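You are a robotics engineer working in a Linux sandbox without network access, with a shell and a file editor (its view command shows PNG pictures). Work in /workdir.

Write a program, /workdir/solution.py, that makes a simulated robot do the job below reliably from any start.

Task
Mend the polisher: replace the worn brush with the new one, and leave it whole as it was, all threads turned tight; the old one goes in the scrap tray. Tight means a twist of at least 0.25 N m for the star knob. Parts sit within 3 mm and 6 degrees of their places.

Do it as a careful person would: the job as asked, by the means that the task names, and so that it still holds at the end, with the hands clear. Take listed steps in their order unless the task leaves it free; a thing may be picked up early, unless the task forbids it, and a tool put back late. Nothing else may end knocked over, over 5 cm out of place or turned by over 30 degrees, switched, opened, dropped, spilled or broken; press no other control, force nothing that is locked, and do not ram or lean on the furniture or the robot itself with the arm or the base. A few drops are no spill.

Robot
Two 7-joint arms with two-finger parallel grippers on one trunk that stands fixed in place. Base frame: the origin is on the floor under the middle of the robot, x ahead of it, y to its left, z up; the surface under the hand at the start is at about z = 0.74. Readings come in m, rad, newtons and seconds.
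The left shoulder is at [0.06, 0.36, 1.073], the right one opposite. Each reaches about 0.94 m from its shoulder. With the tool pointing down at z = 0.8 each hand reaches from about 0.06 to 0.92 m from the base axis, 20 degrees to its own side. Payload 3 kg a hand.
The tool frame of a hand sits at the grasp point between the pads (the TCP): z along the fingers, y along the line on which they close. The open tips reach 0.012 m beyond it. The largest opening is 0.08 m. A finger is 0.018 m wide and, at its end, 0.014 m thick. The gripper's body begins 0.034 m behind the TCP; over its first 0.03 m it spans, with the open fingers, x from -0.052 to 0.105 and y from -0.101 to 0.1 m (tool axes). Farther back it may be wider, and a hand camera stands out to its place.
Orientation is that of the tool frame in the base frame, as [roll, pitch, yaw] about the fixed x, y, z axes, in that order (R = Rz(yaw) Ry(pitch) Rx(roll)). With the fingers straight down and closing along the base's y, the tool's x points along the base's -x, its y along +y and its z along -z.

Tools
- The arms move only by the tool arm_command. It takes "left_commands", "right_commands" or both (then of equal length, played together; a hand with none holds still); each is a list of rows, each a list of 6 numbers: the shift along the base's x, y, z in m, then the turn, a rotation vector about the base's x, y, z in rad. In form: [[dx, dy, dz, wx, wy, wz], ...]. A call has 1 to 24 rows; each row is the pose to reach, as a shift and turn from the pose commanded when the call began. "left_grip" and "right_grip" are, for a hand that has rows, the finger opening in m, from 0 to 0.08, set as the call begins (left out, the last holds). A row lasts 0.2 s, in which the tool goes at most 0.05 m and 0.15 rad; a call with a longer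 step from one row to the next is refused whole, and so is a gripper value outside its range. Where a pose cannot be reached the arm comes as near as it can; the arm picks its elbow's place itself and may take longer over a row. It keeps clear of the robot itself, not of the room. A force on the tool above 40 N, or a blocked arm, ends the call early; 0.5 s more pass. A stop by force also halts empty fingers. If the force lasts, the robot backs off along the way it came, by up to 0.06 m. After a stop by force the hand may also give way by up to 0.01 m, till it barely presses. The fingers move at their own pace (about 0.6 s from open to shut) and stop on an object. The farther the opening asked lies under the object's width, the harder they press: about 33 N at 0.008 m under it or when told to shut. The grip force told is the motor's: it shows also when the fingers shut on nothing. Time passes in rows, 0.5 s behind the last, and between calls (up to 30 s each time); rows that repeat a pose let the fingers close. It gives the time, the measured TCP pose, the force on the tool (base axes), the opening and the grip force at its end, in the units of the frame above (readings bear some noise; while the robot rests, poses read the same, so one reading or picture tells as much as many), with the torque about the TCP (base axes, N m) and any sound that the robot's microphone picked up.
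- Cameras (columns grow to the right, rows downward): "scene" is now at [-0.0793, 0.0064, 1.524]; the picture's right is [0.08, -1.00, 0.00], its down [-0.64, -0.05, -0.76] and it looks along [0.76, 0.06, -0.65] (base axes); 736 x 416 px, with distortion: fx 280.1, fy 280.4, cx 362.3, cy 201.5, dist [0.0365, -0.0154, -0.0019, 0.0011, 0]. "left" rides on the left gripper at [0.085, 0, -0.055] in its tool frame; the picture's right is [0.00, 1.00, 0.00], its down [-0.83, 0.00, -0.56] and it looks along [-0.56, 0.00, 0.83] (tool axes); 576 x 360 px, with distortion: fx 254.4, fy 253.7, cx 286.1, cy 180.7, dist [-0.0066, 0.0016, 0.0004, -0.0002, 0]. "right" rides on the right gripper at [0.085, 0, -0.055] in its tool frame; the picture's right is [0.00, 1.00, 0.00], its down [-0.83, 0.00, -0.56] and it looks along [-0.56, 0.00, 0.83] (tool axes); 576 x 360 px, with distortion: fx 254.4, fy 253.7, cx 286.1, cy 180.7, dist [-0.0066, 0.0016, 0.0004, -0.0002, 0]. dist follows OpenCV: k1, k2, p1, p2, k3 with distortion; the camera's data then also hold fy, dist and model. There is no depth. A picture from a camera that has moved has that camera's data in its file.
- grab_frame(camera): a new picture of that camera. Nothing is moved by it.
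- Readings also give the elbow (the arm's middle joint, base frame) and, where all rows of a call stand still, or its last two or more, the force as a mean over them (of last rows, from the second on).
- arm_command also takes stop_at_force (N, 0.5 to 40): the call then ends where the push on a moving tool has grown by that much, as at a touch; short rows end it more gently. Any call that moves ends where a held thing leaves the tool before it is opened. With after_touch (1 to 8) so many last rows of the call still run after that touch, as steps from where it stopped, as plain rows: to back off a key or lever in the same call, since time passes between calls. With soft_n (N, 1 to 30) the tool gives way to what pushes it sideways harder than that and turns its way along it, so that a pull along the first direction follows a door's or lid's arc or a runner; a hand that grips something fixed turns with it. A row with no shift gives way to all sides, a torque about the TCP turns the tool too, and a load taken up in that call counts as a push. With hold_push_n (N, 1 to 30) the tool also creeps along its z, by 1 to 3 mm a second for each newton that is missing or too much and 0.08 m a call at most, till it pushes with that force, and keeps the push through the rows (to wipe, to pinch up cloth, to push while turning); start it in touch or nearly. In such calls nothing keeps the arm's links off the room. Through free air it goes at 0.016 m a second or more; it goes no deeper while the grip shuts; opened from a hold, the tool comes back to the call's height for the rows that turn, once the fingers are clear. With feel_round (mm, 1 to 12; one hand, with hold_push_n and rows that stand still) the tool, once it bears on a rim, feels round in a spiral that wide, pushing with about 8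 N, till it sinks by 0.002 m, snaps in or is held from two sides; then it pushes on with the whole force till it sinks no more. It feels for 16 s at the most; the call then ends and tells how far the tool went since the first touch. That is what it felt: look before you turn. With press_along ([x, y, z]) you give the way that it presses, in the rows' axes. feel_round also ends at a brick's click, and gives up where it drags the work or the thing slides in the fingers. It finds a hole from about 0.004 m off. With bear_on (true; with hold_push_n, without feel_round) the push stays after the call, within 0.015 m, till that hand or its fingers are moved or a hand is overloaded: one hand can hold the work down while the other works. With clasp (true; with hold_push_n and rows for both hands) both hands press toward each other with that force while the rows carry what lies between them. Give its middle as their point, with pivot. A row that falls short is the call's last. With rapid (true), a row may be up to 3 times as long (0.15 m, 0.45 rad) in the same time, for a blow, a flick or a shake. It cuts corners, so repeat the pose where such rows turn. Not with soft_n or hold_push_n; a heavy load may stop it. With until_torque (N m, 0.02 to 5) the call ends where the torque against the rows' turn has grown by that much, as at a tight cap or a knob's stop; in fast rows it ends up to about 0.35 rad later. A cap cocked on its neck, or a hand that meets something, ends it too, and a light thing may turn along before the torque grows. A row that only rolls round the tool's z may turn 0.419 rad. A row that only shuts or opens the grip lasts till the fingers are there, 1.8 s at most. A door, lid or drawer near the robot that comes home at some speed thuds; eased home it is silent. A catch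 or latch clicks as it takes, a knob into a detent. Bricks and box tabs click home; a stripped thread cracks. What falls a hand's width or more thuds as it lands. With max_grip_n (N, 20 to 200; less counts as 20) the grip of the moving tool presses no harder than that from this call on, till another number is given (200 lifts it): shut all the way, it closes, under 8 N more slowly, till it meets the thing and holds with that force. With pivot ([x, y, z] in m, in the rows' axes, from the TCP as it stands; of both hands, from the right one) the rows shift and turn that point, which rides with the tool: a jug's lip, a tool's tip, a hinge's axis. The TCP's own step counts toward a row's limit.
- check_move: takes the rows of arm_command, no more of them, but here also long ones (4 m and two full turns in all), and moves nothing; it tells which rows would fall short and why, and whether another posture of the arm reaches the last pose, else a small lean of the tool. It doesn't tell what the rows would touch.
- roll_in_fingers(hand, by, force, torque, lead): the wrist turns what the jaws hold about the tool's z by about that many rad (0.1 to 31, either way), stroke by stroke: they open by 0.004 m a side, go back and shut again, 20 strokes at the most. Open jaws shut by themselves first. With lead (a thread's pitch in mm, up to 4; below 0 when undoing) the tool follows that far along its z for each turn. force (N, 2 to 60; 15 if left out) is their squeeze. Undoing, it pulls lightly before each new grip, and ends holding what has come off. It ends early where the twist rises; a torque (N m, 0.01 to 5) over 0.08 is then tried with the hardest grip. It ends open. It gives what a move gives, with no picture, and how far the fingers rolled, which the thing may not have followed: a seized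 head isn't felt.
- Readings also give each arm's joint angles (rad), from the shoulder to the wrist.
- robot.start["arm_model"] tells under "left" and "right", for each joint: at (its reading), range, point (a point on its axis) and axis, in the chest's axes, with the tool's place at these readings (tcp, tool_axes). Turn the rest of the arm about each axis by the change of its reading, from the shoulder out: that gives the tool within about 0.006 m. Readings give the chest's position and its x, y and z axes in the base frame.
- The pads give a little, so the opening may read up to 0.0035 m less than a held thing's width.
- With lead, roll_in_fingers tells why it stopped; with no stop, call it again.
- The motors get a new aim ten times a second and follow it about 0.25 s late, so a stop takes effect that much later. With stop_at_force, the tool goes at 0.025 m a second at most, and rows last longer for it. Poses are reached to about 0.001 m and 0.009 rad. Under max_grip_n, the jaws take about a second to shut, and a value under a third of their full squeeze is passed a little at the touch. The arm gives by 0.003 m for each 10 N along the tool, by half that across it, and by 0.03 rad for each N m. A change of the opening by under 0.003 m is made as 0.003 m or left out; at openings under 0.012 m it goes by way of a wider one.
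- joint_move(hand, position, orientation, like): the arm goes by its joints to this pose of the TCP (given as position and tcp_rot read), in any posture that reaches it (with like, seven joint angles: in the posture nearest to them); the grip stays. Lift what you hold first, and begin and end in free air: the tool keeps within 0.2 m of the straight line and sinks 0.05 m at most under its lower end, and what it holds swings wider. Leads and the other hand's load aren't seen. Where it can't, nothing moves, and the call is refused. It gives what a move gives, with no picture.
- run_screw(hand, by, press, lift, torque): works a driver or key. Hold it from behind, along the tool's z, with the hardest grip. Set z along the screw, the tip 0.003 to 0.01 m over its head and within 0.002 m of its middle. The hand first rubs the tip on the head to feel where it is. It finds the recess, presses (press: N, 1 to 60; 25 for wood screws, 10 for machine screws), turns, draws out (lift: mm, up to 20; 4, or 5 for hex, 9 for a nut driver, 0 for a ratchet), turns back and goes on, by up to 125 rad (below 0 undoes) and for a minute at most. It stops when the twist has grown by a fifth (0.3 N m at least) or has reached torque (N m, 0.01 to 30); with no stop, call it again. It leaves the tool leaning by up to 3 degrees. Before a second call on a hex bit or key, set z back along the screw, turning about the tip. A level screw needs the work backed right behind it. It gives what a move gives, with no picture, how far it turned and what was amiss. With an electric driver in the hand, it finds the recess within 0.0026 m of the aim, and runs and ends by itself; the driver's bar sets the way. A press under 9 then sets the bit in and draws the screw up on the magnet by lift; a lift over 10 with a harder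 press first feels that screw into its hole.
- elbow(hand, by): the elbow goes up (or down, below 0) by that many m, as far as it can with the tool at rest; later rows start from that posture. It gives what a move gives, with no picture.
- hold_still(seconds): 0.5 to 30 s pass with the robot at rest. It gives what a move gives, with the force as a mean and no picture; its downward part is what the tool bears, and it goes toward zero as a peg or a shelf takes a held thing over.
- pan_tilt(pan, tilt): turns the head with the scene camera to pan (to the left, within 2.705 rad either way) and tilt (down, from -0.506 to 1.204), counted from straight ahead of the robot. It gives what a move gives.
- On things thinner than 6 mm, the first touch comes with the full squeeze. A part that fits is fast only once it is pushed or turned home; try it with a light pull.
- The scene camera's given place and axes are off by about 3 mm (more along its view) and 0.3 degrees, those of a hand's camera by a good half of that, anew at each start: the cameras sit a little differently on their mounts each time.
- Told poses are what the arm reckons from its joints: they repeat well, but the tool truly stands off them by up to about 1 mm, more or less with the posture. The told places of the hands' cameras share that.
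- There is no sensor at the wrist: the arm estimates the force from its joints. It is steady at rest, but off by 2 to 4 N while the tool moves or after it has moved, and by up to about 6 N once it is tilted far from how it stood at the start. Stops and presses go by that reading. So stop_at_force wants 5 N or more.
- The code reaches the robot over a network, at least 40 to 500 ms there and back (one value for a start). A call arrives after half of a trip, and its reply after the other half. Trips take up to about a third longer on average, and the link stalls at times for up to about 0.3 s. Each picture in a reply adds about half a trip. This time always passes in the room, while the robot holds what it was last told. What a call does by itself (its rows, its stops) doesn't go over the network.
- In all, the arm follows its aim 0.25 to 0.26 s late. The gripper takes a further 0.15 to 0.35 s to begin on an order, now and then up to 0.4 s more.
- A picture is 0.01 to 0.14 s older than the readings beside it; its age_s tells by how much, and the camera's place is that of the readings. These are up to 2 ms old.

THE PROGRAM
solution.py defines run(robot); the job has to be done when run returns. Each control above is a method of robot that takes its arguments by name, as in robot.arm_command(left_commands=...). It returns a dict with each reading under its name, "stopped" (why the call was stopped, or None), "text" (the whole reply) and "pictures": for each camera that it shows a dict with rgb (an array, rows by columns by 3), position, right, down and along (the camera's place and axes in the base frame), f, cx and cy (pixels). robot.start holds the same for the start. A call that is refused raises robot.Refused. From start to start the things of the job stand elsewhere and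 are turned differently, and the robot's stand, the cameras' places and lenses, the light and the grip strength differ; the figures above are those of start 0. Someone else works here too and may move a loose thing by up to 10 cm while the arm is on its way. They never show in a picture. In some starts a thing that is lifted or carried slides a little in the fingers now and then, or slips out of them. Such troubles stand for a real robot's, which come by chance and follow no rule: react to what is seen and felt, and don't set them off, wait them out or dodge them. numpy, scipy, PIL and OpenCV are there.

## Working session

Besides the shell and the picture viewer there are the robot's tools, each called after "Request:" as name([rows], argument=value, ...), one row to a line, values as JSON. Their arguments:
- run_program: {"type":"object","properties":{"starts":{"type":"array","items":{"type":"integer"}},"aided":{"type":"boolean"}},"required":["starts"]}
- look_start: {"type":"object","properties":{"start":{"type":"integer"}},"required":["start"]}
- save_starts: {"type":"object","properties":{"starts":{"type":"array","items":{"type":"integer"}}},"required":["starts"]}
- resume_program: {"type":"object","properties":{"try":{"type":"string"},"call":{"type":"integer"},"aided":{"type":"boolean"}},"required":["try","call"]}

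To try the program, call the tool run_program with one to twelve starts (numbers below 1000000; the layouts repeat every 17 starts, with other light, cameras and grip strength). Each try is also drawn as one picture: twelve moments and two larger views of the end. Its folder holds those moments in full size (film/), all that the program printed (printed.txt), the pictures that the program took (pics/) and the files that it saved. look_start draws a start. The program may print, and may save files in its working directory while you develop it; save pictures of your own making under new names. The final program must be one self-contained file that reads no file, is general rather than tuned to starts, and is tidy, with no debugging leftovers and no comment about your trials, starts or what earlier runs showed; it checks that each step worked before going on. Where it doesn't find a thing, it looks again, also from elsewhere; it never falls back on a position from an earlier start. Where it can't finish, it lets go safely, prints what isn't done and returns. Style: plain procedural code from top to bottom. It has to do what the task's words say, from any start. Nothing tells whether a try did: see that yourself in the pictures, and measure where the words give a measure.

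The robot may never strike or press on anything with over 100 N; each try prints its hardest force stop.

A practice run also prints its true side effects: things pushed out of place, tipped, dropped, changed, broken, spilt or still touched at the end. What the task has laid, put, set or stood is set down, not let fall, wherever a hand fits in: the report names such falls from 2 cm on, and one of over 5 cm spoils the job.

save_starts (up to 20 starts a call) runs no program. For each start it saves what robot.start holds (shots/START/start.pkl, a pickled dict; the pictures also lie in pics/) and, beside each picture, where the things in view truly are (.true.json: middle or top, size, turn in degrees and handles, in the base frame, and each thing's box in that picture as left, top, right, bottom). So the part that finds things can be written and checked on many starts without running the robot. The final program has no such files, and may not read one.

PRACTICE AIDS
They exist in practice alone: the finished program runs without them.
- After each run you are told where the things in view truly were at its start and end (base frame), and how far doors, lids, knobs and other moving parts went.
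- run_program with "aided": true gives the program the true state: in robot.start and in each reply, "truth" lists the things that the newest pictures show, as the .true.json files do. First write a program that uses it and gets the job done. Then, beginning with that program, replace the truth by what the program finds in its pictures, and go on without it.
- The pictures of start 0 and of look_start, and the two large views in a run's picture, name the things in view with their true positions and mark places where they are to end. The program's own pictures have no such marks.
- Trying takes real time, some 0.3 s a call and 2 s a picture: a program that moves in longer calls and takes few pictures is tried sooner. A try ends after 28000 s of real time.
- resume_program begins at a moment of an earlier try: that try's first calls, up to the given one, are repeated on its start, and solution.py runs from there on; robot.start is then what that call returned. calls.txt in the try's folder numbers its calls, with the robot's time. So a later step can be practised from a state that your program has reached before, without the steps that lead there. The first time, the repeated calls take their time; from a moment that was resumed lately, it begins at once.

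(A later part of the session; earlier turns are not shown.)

```bash
cd /workdir && cat mk.sh && ./mk.sh && wc -l fin/*.py solution.py && cat fin/a_const.py fin/b_vis.py
```

```text
#!/bin/sh
cd /workdir; cat fin/a_const.py fin/b_vis.py fin/c_arm.py fin/d_job.py > fin/all.txt
if [ "$1" = final ]; then cp fin/all.txt solution.py; else cat fin/all.txt dev/dbg2.py $1 > solution.py; fi
python3 -c "import ast;ast.parse(open('/workdir/solution.py').read())" && wc -l solution.py && awk 'length>120{print FILENAME": "FNR": too long"}' fin/*.py
1039 solution.py
  116 fin/a_const.py
  252 fin/b_vis.py
  231 fin/c_arm.py
  381 fin/d_job.py
 1039 solution.py
 2019 total
"""Mends the shoe polisher: takes the stack off its spindle, scraps the worn brush, rebuilds it with the new one."""
import itertools

import cv2
import numpy as np
from scipy.spatial.transform import Rotation

TABLE = 0.74
TIP = TABLE + 0.223          # the top of the spindle
HOME = TABLE + 0.21          # the foot of the tight knob
HIGH = TABLE + 0.24          # the height at which the hands travel
LEAD = 0.0015 / (2 * np.pi)  # the thread's travel for each rad
TWIST = 0.45                 # N m, to tighten the knob
WRIST = (-3.1, 1.6)          # the span of the last joint that strokes use
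OPEN = 0.06
UP = np.array([0.0, 0.0, 1.0])
SIDE = {"left": 1.0, "right": -1.0}
GRID = np.moveaxis(np.mgrid[0.15:1.249:0.004, -0.95:0.949:0.004], 0, -1)

KNOB, COLLAR, BUFF, WORN, NEW = "star knob", "brass collar", "wool buff", "worn brush", "new brush"
MOTOR, TRAY, ASIDE = "polisher", "scrap tray", "table"
STEPS = [(KNOB, ASIDE), (COLLAR, ASIDE), (BUFF, ASIDE), (WORN, TRAY),
         (NEW, MOTOR), (BUFF, MOTOR), (COLLAR, MOTOR), (KNOB, MOTOR)]

# A shape is a list of cylinders: radius, bottom and top, counted from the thing's foot.
HUB = [(0.0217, 0.026, 0.0262), (0.016, 0.026, 0.046)]
SHAPE = {
    KNOB: [(0.0105, 0.0, 0.008), (0.0188, 0.008, 0.023)],
    COLLAR: [(0.0138, 0.0, 0.018)],
    BUFF: [(0.0438, 0.004, 0.022), (0.04, 0.0, 0.026)] + HUB,
    WORN: [(0.044, 0.0, 0.026)] + HUB,
    NEW: [(0.0437, 0.0, 0.0255)] + HUB,
    MOTOR: [(0.0193, 0.098, 0.1), (0.005, 0.1, 0.222), (0.0042, 0.222, 0.223)],
}
DOME = [(0.054, 0.015, 0.072), (0.044, 0.072, 0.09)]
BORE = 0.0052

# The least share of a thing's outline that shows its colour.
SHARE = {KNOB: 0.55, COLLAR: 0.1, BUFF: 0.4, WORN: 0.35, NEW: 0.5, TRAY: 0.35, MOTOR: 0.0}

# For each tilt in which a fallen part can lie, the grips that turn it toward upright:
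# the hand's spin, its slant to take and to lay, and the grip's shift toward the part's top and its height.
SMALL_FLIP = [(0, -30, 48, 0.0, 0.018), (180, -48, 30, 0.0, 0.018)]
SMALL_RAISE = [(0, -30, 48, 0.004, 0.018), (180, -48, 30, 0.004, 0.018), (0, 0, 0, 0.0, 0.018), (0, 48, 48, 0.0, 0.018)]
WHEEL_TURNS = {90: [(spin, 0, 40, -0.01, 0.078) for spin in (90, -90)],
               146: [(spin, -40, 40, 0.022, 0.056) for spin in (90, -90)],
               180: [(spin, -40, 40, 0.022, 0.05) for spin in (90, -90)]}

# For each part: its size, its width at the grip, the grip's height and slant, and where it rests on the spindle.
WHEEL = dict(radius=0.044, height=0.046, width=0.03, hold=0.043, slant=48, turns=WHEEL_TURNS)
PARTS = {
    KNOB: dict(radius=0.02, height=0.023, width=0.039, hold=0.0185, slant=0, seat=TIP - 0.0042,
               turns={90: SMALL_RAISE, 180: SMALL_FLIP + SMALL_RAISE[2:]}),
    COLLAR: dict(radius=0.014, height=0.018, width=0.027, hold=0.0155, slant=0, seat=TABLE + 0.192,
                 turns={90: SMALL_RAISE}),
    BUFF: dict(WHEEL, seat=TABLE + 0.146),
    WORN: dict(WHEEL, seat=TABLE + 0.1),
    NEW: dict(WHEEL, seat=TABLE + 0.1),
}

# The hand as balls in the tool frame: x, y, z, radius.
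HAND_BALLS = np.array(
    [[0, y, -0.054, 0.021] for y in (-0.085, -0.055, -0.028, 0, 0.028, 0.055, 0.085)]
    + [[0, y, -0.085, 0.028] for y in (-0.08, -0.04, 0, 0.04, 0.08)]
    + [[-0.038, 0, -0.062, 0.025], [0.09, 0, -0.065, 0.022], [0, 0, -0.14, 0.06], [0, 0, -0.2, 0.06],
       [0, 0, -0.26, 0.055]])
FINGER_BALLS = np.array([[0, y, z, 0.013] for y in (-0.047, -0.023, 0.023, 0.047) for z in (0, -0.022)])

now = {}      # the latest readings
lying = {}    # what is on the table: name -> (x, y)
turned = {}   # how it lies there: name -> (heading, tilt) in degrees
stack = {}    # what sits on the spindle: name -> the height of its foot
held = {}     # hand -> the part's name, and its foot as seen from the TCP in tool axes
lost = set()  # what has to be looked for
mounts = {}   # hand -> how far its camera is off the told place, in tool axes
room = {}     # the table's extent, its free places, and whatever else stands about


class Failed(Exception):
    """A step that did not work."""


def lose(name, why):
    lost.add(name)
    raise Failed(f"the {name} {why}")


def note(reply):
    now.update({key: value for key, value in reply.items() if key != "pictures"})
    return reply


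def tool_pose(hand):
    return np.array(now[hand + "_position"]), Rotation.from_euler("xyz", now[hand + "_tcp_rot"]).as_matrix()


def joints(hand):
    return np.array(now[hand + "_joint angles"])


def at(xy, z):
    return np.concatenate([xy[..., :2], np.full(xy.shape[:-1] + (1,), z)], -1)


def ahead(heading):
    return np.stack([np.cos(np.radians(heading)), np.sin(np.radians(heading))], -1)


def tilted(heading, tilt):
    """The axes of a thing whose top leans by tilt toward heading (degrees)."""
    return Rotation.from_euler("yz", np.stack(np.broadcast_arrays(tilt, heading), -1), degrees=True).as_matrix()


def attitude(heading, slant=0.0, spin=0.0):
    """Fingers leaning by slant toward heading (degrees); without spin the camera is on the heading's side."""
    return tilted(heading, 180 - slant) @ tilted(180 + spin, 0)


# ---------------------------------------------------------------- shapes

def cylinders(shape, foot, axes=np.eye(3), margin=0.0):
    """A round thing as convex clouds of points."""
    ring = ahead(np.arange(0, 360, 12))
    return [foot + np.vstack([at((radius + margin) * ring, z) for z in (low - margin, high + margin)]) @ axes.T
            for radius, low, high in shape]


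def stacked():
    """The spindle with what sits on it, as one shape."""
    return SHAPE[MOTOR] + [(radius, foot - TABLE + low, foot - TABLE + high)
                           for name, foot in stack.items() for radius, low, high in SHAPE[name]]


def body(name, xy, heading=0.0, tilt=0.0, margin=0.0):
    """A thing on the table, with its middle over xy, as convex clouds of points."""
    if name in PARTS:
        axes = tilted(heading, tilt)
        lowest = min(z * axes[2, 2] - radius * abs(axes[2, 0]) for radius, *ends in SHAPE[name] for z in ends)
        return cylinders(SHAPE[name], at(xy - axes[:2, 2] * PARTS[name]["height"] / 2, TABLE - lowest), axes, margin)
    half, top = (0.0725, 0.016) if name == MOTOR else (0.07, 0.03)
    corners = xy + (half + margin) * np.sqrt(2) * ahead(heading + np.arange(45, 360, 90))
    clouds = [np.vstack([at(corners, TABLE), at(corners, TABLE + top + margin)])]
    return clouds + (cylinders(DOME + stacked(), at(xy, TABLE), margin=margin) if name == MOTOR else [])


def bodies(but=None, margin=0.0):
    """All that is known to be on the table, but one thing; the worn brush and the tray may share a place."""
    return [cloud for name, xy in lying.items() if name != but and {name, but} != {WORN, TRAY}
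            for cloud in body(name, xy, *turned[name], margin)]


# ---------------------------------------------------------------- pictures

def project(pic, points):
    local = (np.asarray(points) - pic["position"]) @ np.array([pic["right"], pic["down"], pic["along"]]).T
    k1, k2, p1, p2, k3 = pic.get("dist", np.zeros(5))
    x, y = np.moveaxis(np.clip(local[..., :2] / np.maximum(local[..., 2:], 1e-3), -8, 8), -1, 0)
    r2 = np.minimum(x * x + y * y, 2.5)
    gain = 1 + r2 * (k1 + r2 * (k2 + r2 * k3))
    u = x * gain + 2 * p1 * x * y + p2 * (r2 + 2 * x * x)
    v = y * gain + p1 * (r2 + 2 * y * y) + 2 * p2 * x * y
    return np.stack([pic["f"] * u + pic["cx"], pic.get("fy", pic["f"]) * v + pic["cy"]], -1)


def sample(image, pixels, outside=0.0):
    rows = np.asarray(pixels, np.float32).reshape(-1, pixels.shape[-2], 2)
    values = cv2.remap(np.asarray(image, np.float32), rows, None, cv2.INTER_LINEAR, borderValue=(outside,) * 4)
    return values.reshape(pixels.shape[:-1] + image.shape[2:])


def silhouette(pic, clouds):
    mask = np.zeros(pic["rgb"].shape[:2], np.uint8)
    for cloud in clouds:
        if ((cloud - pic["position"]) @ pic["along"]).max() > 0.02:
            cv2.fillConvexPoly(mask, cv2.convexHull(np.int32(np.round(project(pic, cloud) * 8))), 1, shift=3)
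    return mask


def tints(rgb):
    """Log redness, blueness and brightness of each pixel, counted from those of the green table."""
    logs = np.log(cv2.GaussianBlur(rgb.astype(np.float32), (0, 0), 0.7) + 6)
    values = np.dstack([logs[..., 0] - logs[..., 1], logs[..., 2] - logs[..., 1], logs[..., 1]])
    green = (values[..., 0] < -0.1) & (values[..., 0] + values[..., 1] < -0.35) & (values[..., 2] > 3.6)
    if green.sum() < 500:
        raise Failed("the table is not in view")
    return np.moveaxis(values - np.median(values[green], axis=0), -1, 0)


def prepared(pic, camera):
    """The picture with its tints, its camera's true place, and the masks of the fingers and of what they hold."""
    pic = dict(pic, tints=tints(pic["rgb"]))
    red, blue, _ = pic["tints"]
    pic["solid"] = np.clip(np.maximum((red - 0.11) / 0.04, (np.hypot(red, blue) - 0.18) / 0.06), -1, 1)
    fingers, load = [], []
    if camera in SIDE:
        tcp, axes = tool_pose(camera)
        pic["position"] = pic["position"] + axes @ mounts.get(camera, np.zeros(3))
        gap = now[camera + "_opening"] / 2
        section = [(-0.001, 0.012), (0.016, 0.012), (0.002, -0.03), (0.034, -0.03)]
        fingers = [tcp + np.array([[x, side * (gap + y), z] for x in (-0.011, 0.011) for y, z in section]) @ axes.T
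                   for side in (-1, 1)]
        if camera in held:
            name, foot = held[camera]
            load = cylinders(SHAPE[name], tcp + axes @ foot, margin=0.005)
    pic["fingers"], pic["blind"] = silhouette(pic, fingers), silhouette(pic, fingers + load)
    return pic


def look(robot, camera):
    return prepared(note(robot.grab_frame(camera=camera))["pictures"][camera], camera)


def coloured(pic, name):
    """The pixels that have the colour of this thing."""
    red, blue, light = pic["tints"]
    if name == MOTOR:
        return (red > 0.7) & (blue > 0.0)
    if name == NEW:
        return (red > 0.33) & (blue < 0.02) & (blue > -0.45)
    if name in (COLLAR, TRAY):
        return blue < -0.32
    return (red > 0.11) & (red < 0.45) & (blue > -0.05) & (light > -0.15 if name == BUFF else light < 0.05)


def shows(pic, name, clouds):
    """Whether the picture has this thing's colour within the outline of the clouds."""
    colour = coloured(pic, name)[silhouette(pic, clouds) > pic["blind"]]
    return colour.size > 20 and colour.mean() >= SHARE[name]


def on_spindle(pic, name):
    return shows(pic, name, cylinders(SHAPE[name], at(lying[MOTOR], stack[name])))


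def evidence(pic, name):
    """1 where the picture shows something that may be this thing, -1 on bare ground, 0 where it cannot tell."""
    red, blue, light = pic["tints"]
    hidden = pic["blind"] | silhouette(pic, bodies(name, 0.004))
    if name not in (BUFF, COLLAR, WORN):
        hidden |= (red < 0.45) & (blue > -0.05) & (light > 0.1)
    solid = np.where(coloured(pic, TRAY), -1, pic["solid"]) if name == WORN else pic["solid"]
    return np.where((hidden > 0) & (solid > 0), 0, solid).astype(np.float32)


def spots(pic, name):
    """The likeliest places on the table for a thing of this colour and size, the best first."""
    size = PARTS.get(name) or (dict(radius=0.05, height=0.12) if name == MOTOR else dict(radius=0.07, height=0.02))
    radius, pixels, solid = size["radius"], project(pic, at(GRID, TABLE + size["height"] / 2)), evidence(pic, name)
    away = np.hypot(*np.mgrid[-40:41, -40:41]) * 0.004
    disc, ring = away < 0.85 * radius, abs(away - 1.45 * radius - 0.008) < 0.15 * radius + 0.003
    inside = cv2.filter2D(sample(coloured(pic, name) & (solid > 0), pixels), -1, disc / disc.sum())
    around = cv2.filter2D(sample(np.where(solid == 0, 0.5, solid < 0), pixels), -1, ring / ring.sum())
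    score = inside * (np.sqrt(np.abs(around)) if name == MOTOR else np.clip(2 * around - 0.6, 0, 1))
    score *= room.get("board", 1)
    found = []
    while len(found) < 3 and score.max() > 0.1:
        found.append(GRID.reshape(-1, 2)[cv2.GaussianBlur(score, (0, 0), 1.5).argmax()])
        score[np.linalg.norm(GRID - found[-1], axis=2) < 2 * radius] = 0
    return found


def fit_outline(pics, name, xy, tilts=None):
    """The place and the (heading, tilt) at which the thing's outline suits the pictures best, and how well (to 1)."""
    maps = [evidence(pic, name) for pic in pics]
    size = PARTS[name]["radius"] if name in PARTS else 0.07

    def covered(pose, tilt, margin=0.0):
        clouds = body(name, pose[:2], pose[2], tilt, margin)
        return [silhouette(pic, clouds) for pic in pics]

    def score(pose, tilt):
        return sum(cv2.sumElems(cv2.copyTo(solid, mask))[0] for solid, mask in zip(maps, covered(pose, tilt)))

    def climb(pose, tilt, scales):
        best = score(pose, tilt)
        turning = name not in PARTS or 0 < tilt < 180
        for scale in scales:
            steps = scale * np.diag([size, size, 80])[:2 + turning]
            for step in itertools.chain(*[steps, -steps] * 2):
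                while (trial := score(pose + step, tilt)) > best:
                    best, pose = trial, pose + step
        return best, tilt, pose

    fits = []
    for tilt in tilts or [0, *PARTS.get(name, {}).get("turns", ())]:
        headings = range(0, 360, 45) if 0 < tilt < 180 else (0,) if name in PARTS else (0, 30, 60)
        rough = max((climb(np.r_[xy, heading], tilt, (0.3, 0.12)) for heading in headings), key=lambda fit: fit[0])
        fits.append(climb(rough[2], tilt, (0.06, 0.03, 0.015)))
        xy = fits[0][2][:2]
    doubt = 0.97 if len(pics) > 1 else 0.8
    _, tilt, pose = max(fits, key=lambda fit: fit[0] * (doubt if fit[1] else 1))
    inner = outer = area = 0
    for solid, mask, wide in zip(maps, covered(pose, tilt), covered(pose, tilt, 0.3 * size)):
        inner += (solid[mask > 0] > 0).sum()
        outer += (solid[wide > mask] > 0).sum()
        area += (solid[mask > 0] != 0).sum()
    return pose[:2], (pose[2], tilt), (inner - (name in PARTS) * outer) / max(area, 20)


def find(pic, name):
    """Looks for a thing where it last was, then all over the picture, and notes where and how it lies."""
    for start in ([lying[name]] if name in lying else []) + spots(pic, name):
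        xy, pose, quality = fit_outline([pic], name, start)
        if quality > (0.45 if name in PARTS else 0.75) and shows(pic, name, body(name, xy, *pose)):
            lying[name], turned[name] = xy, pose
            return True
    return False


def bore_up(pic, xy):
    """Whether the knob that stands at xy shows its dark bore."""
    top = cylinders([(0.008, 0, 0)], at(xy, TABLE + PARTS[KNOB]["height"]))
    darkest, middling = np.percentile(pic["tints"][2][silhouette(pic, top) > 0], [5, 50])
    return darkest < middling - 0.5


def rims(shape, eye, bore):
    """The points on an upright shape's edges that can be seen from eye."""
    circles = [(radius, z) for radius, *ends in shape for z in ends] + [(BORE, shape[-1][2])] * bore
    points = np.vstack([at(radius * ahead(np.arange(0, 360, 5)), z) for radius, z in circles])
    for radius, low, high in shape:
        rays = eye - points
        enter, leave = np.clip((np.array([[low + 1e-4], [high - 1e-4]]) - points[:, 2]) / rays[:, 2], 0, 1)
        share = np.clip(-(points * rays)[:, :2].sum(1) / (rays[:, :2] ** 2).sum(1), enter, leave)
        nearest = np.linalg.norm((points + share[:, None] * rays)[:, :2], axis=1)
        points = points[(leave <= enter) | (nearest > radius - 1e-4)]
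    return points


def fit_rims(pic, shape, foot, spans, blind, bore=False):
    """Where the foot of an upright shape is, by the picture's edges; spans are the shifts to be searched."""
    points = rims(shape, pic["position"] - foot, bore)
    points = points[sample(cv2.dilate(blind, np.ones((7, 7))), project(pic, foot + points), 1) < 0.5]
    if len(points) < 30:
        raise Failed("too little can be seen to measure by")
    tangents = project(pic, foot + points + 0.01 * np.cross(UP, points)) - project(pic, foot + points)
    angle = 2 * np.arctan2(tangents[:, 0], -tangents[:, 1])
    for scale, blur, count in ((1, 1.5, 15), (0.25, 0.9, 7), (0.08, 0.9, 7)):
        image = cv2.GaussianBlur(pic["rgb"].astype(np.float32), (0, 0), blur)
        gx, gy = np.gradient(image, axis=1), np.gradient(image, axis=0)
        field = np.dstack([(gx * gx - gy * gy).sum(2), 2 * (gx * gy).sum(2)])
        shifts = np.array(list(itertools.product(np.linspace(-scale, scale, count), repeat=len(spans)))) @ spans
        values = sample(field, project(pic, foot + shifts[:, None] + points))
        across = values[..., 0] * np.cos(angle) + values[..., 1] * np.sin(angle)
        foot = foot + shifts[(np.maximum(across, 0) ** 0.25).sum(1).argmax()]
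    return foot


def map_room(pic):
    """Notes the table's extent and its free places, and posts for whatever else stands on it or round it."""
    bare = cv2.morphologyEx(np.uint8(pic["solid"] < 0), cv2.MORPH_OPEN, np.ones((3, 3)))
    _, labels, stats, _ = cv2.connectedComponentsWithStats(bare)
    bare = np.uint8(labels == 1 + stats[1:, cv2.CC_STAT_AREA].argmax())
    board = cv2.fillConvexPoly(np.zeros_like(bare), cv2.convexHull(cv2.findNonZero(bare)), 1)
    bare |= silhouette(pic, bodies(margin=0.022))
    others = cv2.morphologyEx(np.uint8(board > bare), cv2.MORPH_OPEN, np.ones((5, 5)))
    for contour in cv2.findContours(others, cv2.RETR_EXTERNAL, cv2.CHAIN_APPROX_SIMPLE)[0]:
        cv2.fillConvexPoly(bare, cv2.convexHull(contour), 0)
    cells = GRID[2::5, 2::5]
    hidden = [sample(bare, project(pic, at(cells, TABLE + z))) < 0.5 for z in np.arange(0, 0.31, 0.03)]
    height = np.uint8(np.cumprod(hidden, 0).sum(0))
    edge = (height > cv2.erode(height, np.ones((3, 3)))) & (cells[..., 0] > 0.5)
    clear = np.uint8(height == 0)
    room["posts"] = np.c_[cells[edge], np.full(edge.sum(), 0.012), TABLE + 0.03 * height[edge]]
    room["free"] = cells[0.02 * cv2.distanceTransform(np.pad(clear, 1), cv2.DIST_L2, 5)[1:-1, 1:-1] > 0.14]
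    room["board"] = np.kron(cv2.dilate(clear, np.ones((3, 3))), np.ones((5, 5)))
    if not len(room["free"]):
        raise Failed("there is no free place on the table")
```

```bash
cd /workdir && cat fin/c_arm.py
```

```text
# ---------------------------------------------------------------- planning

def arm_frames(hand, q):
    """For each posture: the TCP, the tool's axes, and a point on each joint's axis with that axis."""
    model = now["arm_model"][hand]
    turn = np.tile(np.array(now["chest axes"]).T, (len(q), 1, 1))
    shift = np.tile(now["chest position"], (len(q), 1))
    points, axes = [], []
    for i, (point, axis) in enumerate(zip(np.array(model["point"]), np.array(model["axis"]))):
        points.append(turn @ point + shift)
        axes.append(turn @ axis)
        step = Rotation.from_rotvec(np.outer(q[:, i] - model["at"][i], axis / np.linalg.norm(axis))).as_matrix()
        turn = turn @ step
        shift = points[-1] - turn @ point
    return (turn @ np.array(model["tcp"]) + shift, turn @ np.array(model["tool_axes"]).T,
            np.stack(points, 1), np.stack(axes, 1))


def shoulder(hand):
    return arm_frames(hand, joints(hand)[None])[2][0, 0, :2]


def nearest_hand(xy):
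    return min(SIDE, key=lambda hand: np.linalg.norm(xy - shoulder(hand)))


def solve_joints(hand, position, turn, q, rounds=40):
    """Postures near those in q that reach the pose, and by how much each misses it."""
    low, high = np.array(now["arm_model"][hand]["range"]).T
    low[3] = 0.48
    for _ in range(rounds):
        tcp, tool, points, axes = arm_frames(hand, q)
        miss = np.hstack([position - tcp, 0.3 * Rotation.from_matrix(turn @ tool.transpose(0, 2, 1)).as_rotvec()])
        jac = np.concatenate([np.cross(axes, tcp[:, None] - points), 0.3 * axes], 2)
        step = (jac @ np.linalg.solve(jac.transpose(0, 2, 1) @ jac + 2e-4 * np.eye(6), miss[..., None]))[..., 0]
        step /= np.maximum(1, np.abs(step).max(1, keepdims=True) / 0.3)
        q = np.clip(q + step, low + 0.02, high - 0.02)
    return q, np.linalg.norm(miss, axis=1)


def posts(clouds):
    """Upright posts round the clouds: x, y, radius, top."""
    middles = [cloud[:, :2].mean(0) for cloud in clouds]
    return np.reshape([[*middle, np.linalg.norm(cloud[:, :2] - middle, axis=1).max(), cloud[:, 2].max()]
                       for middle, cloud in zip(middles, clouds)], (-1, 4))


def clearance(hand, q, but=None, reach=None):
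    """For each posture, the least gap between the arm and all things but one.

    With reach, the fingers count too, and a ball of that radius between them."""
    things = np.vstack([posts(bodies(but)), *room.get("posts", ())])
    tcp, turn, points, _ = arm_frames(hand, q)
    shape = HAND_BALLS if reach is None else np.vstack([HAND_BALLS, FINGER_BALLS, [0, 0, 0, reach]])
    forearm = [points[:, 4] + share * (points[:, 3] - points[:, 4]) for share in (0, 0.25, 0.5, 0.75, 1)]
    balls = np.concatenate([tcp[:, None] + shape[:, :3] @ turn.transpose(0, 2, 1), np.stack(forearm, 1)], 1)
    radii = np.r_[shape[:, 3], 0.1, 0.1, 0.08, 0.07, 0.08]
    aside = np.linalg.norm(balls[:, :, None, :2] - things[:, :2], axis=3) - things[:, 2]
    above = balls[:, :, None, 2] - things[:, 3]
    return (np.hypot(np.maximum(aside, 0), np.maximum(above, 0)) - radii[:, None]).min((1, 2), initial=1.0)


def strain(hand, q):
    """How awkward each posture is: near a joint's end, stretched, with a straight wrist or a swung elbow."""
    low, high = np.array(now["arm_model"][hand]["range"]).T
    margin = np.minimum(q - low, high - q)
    inward = 0.24 - SIDE[hand] * arm_frames(hand, q)[2][:, 3, 1]
    return (30 * (np.maximum(0.4 - margin, 0) ** 2).sum(1) + 8 * np.maximum(0.95 - q[:, 3], 0) ** 2
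            + 2.5 * np.maximum(0.5 - q[:, 5], 0) + 0.5 * q[:, 2] ** 2 + 6 * np.maximum(inward, 0))


def ways(hand, xy, stops, but, spin=0, headings=range(0, 360, 15)):
    """The ways in which a hand can pass the stops at a site: their costs, headings and first postures.

    A stop is: how far back from xy, the height, the slant. The hand keeps clear of all things but one."""
    outward = xy - shoulder(hand)
    bearing = -SIDE[hand] * np.arctan2(outward[1], outward[0])
    seeds = [[bearing - q3, 0.7, q3, 1.7, q5, 0.7, q7]
             for q3, q5, q7 in itertools.product((-0.4, 0, 0.4), (-1.5, 0, 1.5), (-2.9, -1.0, 1.0))]
    heading, q = np.repeat(headings, len(seeds)), np.tile(seeds, (len(headings), 1))
    cost, first = np.zeros(len(q)), None
    for back, z, slant in stops:
        q, miss = solve_joints(hand, at(xy - back * ahead(heading), z), attitude(heading, slant, spin), q,
                               40 if first is None else 15)
        first = q if first is None else first
        gap = clearance(hand, q, but)
        cost = np.maximum(cost, strain(hand, q) + 100 * np.maximum(0.03 - gap, 0))
        cost, heading, first, q = (values[(miss < 0.002) & (gap > 0.002)] for values in (cost, heading, first, q))
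        if not len(q):
            break
    return cost, heading, first


def plan(hands, site, then=None):
    """The best hand, heading, tool pose and posture to begin with at a site, with the next site in mind."""
    least, best = np.inf, None
    for hand in hands:
        cost, heading, q = ways(hand, **site)
        cost = cost + (0.8 if hand in held else 0.15) * np.linalg.norm(q - joints(hand), axis=1)
        if then:
            later, _, q_later = ways(hand, **then)
            cost += (later + 0.8 * np.linalg.norm(q[:, None] - q_later, axis=2)).min(1, initial=np.inf)
        if cost.min(initial=np.inf) < least:
            least, i = cost.min(), cost.argmin()
            back, z, slant = site["stops"][0]
            best = dict(hand=hand, heading=heading[i], q=q[i], position=at(site["xy"] - back * ahead(heading[i]), z),
                        turn=attitude(heading[i], slant, site.get("spin", 0)))
    return best


def over_spindle(name):
    """The TCP's height at which this part is well clear of the spindle."""
    return TIP + PARTS[name]["hold"] + 0.025


def over_table(name):
    """The TCP's height at which this part, however it is turned, is clear of the table."""
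    return TABLE + 2 * PARTS[name]["radius"] + 0.012


def spindle_site(name):
    part, top = PARTS[name], over_spindle(name)
    stops = [(0.14 if part["slant"] else 0.0, top), (0.0, top), (0.0, part["seat"] + part["hold"])]
    return dict(xy=lying[MOTOR], stops=[(back, z, part["slant"]) for back, z in stops], but=MOTOR)


def table_site(name, xy, slant, picking=False):
    back = 0.14 if slant else 0.06
    stops = [(back, HIGH), (back, over_table(name) + 0.025) if picking else (0.0, HIGH),
             (0.0, TABLE + PARTS[name]["hold"]), (0.0, HIGH)]
    return dict(xy=xy, stops=[(back, z, slant) for back, z in stops], but=name)


def free_spot(xy):
    """A bare place before the polisher that is handy for the hand nearest to xy."""
    free, things = room["free"], posts(bodies())
    gap = (np.linalg.norm(free[:, None] - things[:, :2], axis=2) - things[:, 2]).min(1)
    reach = np.linalg.norm(free - shoulder(nearest_hand(xy)), axis=1)
    cost = (np.linalg.norm(free - lying[MOTOR], axis=1) + 3 * np.maximum(abs(reach - 0.575) - 0.075, 0)
            + 10 * np.maximum(0.11 - gap, 0) + 3 * np.maximum(free[:, 0] - lying[MOTOR][0] + 0.05, 0))
    return free[cost.argmin()]


def tray_spot():
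    """The tray's middle, or a little nearer where it is at the end of the arm's reach."""
    outward = lying[TRAY] - shoulder(nearest_hand(lying[TRAY]))
    reach = np.linalg.norm(outward)
    return lying[TRAY] - np.clip(reach - 0.86, 0, 0.014) * outward / reach


# ---------------------------------------------------------------- moves

def checked(hand, reply):
    """Tells whether a move ended at the touch that was asked for; any other stop is a failure."""
    note(reply)
    if hand in held and (now[hand + "_opening"] < 0.01 or "left the tool" in (reply["stopped"] or "")):
        lose(held.pop(hand)[0], "slipped from the fingers")
    if reply["stopped"] and "as was asked" not in reply["stopped"]:
        raise Failed(reply["stopped"])
    return bool(reply["stopped"])


def glide(robot, hand, position, turn=None, step=0.04, **options):
    """A straight move. Tells whether it ended at a touch."""
    start, was = tool_pose(hand)
    twist = np.zeros(3) if turn is None else Rotation.from_matrix(turn @ was.T).as_rotvec()
    count = int(np.clip(np.ceil(max(np.linalg.norm(position - start) / step, np.linalg.norm(twist) / 0.13)), 1, 23))
    rows = [(np.r_[position - start, twist] * (i + 1) / count).tolist() for i in range(count)]
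    touched = checked(hand, robot.arm_command(**{hand + "_commands": rows + rows[-1:]}, **options))
    if not touched and np.linalg.norm(tool_pose(hand)[0] - position) > 0.006:
        raise Failed(f"the {hand} hand fell short")
    return touched


def to_height(robot, hand, z, **options):
    return glide(robot, hand, at(tool_pose(hand)[0], z), **options)


def set_grip(robot, hand, opening):
    checked(hand, robot.arm_command(**{hand + "_commands": [[0.0] * 6], hand + "_grip": opening}))


def roll(robot, hand, angle, advance=0.0, **options):
    """Turns the tool about its own z, and moves it along that."""
    count = int(abs(angle) / 0.41) + 1
    axis = tool_pose(hand)[1][:, 2]
    rows = [(np.r_[advance * axis, angle * axis] * (i + 1) / count).tolist() for i in range(count)]
    checked(hand, robot.arm_command(**{hand + "_commands": rows}, **options))


def room_to_roll(hand, way):
    """How far the wrist can still turn about the tool's z, forward (1) or back (-1)."""
    return max(WRIST[1] - joints(hand)[6] if way * SIDE[hand] < 0 else joints(hand)[6] - WRIST[0], 0.0)


def swing(robot, hand, position, turn, q):
    """A move by the joints into the posture q, arching over whatever stands in the way."""
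    part = PARTS[held[hand][0]] if hand in held else dict(hold=0.01, radius=0.0)
    start = joints(hand)
    for arch in (0.0, 0.15, 0.3, 0.45, 0.6):
        middle = (start + q) / 2 - arch * np.eye(7)[1]
        path = np.vstack([np.linspace(start, middle, 25), np.linspace(middle, q, 25)])
        gaps = clearance(hand, path, reach=np.hypot(part["hold"], part["radius"]))
        if (gaps > np.minimum(np.linspace(gaps[0], gaps[-1], 50), 0.035) - 0.006).all():
            break
    else:
        raise Failed(f"there is no clear way for the {hand} hand")
    tcp, axes, _, _ = arm_frames(hand, middle[None])
    for point, tool, posture in [(tcp[0], axes[0], middle)] * (arch > 0) + [(position, turn, q)]:
        checked(hand, robot.joint_move(hand=hand, position=point.tolist(), like=posture.tolist(),
                                       orientation=Rotation.from_matrix(tool).as_euler("xyz").tolist()))


def rest(robot, hand):
    """Takes a hand back, clear of the work and out of the scene camera's view."""
    position, turn = np.array([0.42, 0.42 * SIDE[hand], 1.17]), attitude(180)
    if np.linalg.norm(tool_pose(hand)[0] - position) > 0.02:
        q, _ = solve_joints(hand, position, turn, np.array([[0, -0.4, 0, 2.3, 0, 1.2, 0.0]]))
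        swing(robot, hand, position, turn, q[0])


def go(robot, way):
    """Brings a hand to the beginning of a planned way, with the other one at rest. Gives the hand."""
    if way is None:
        raise Failed("no hand can reach the place")
    hand = way["hand"]
    rest(robot, "left" if hand == "right" else "right")
    swing(robot, hand, way["position"], way["turn"], way["q"])
    return hand
```

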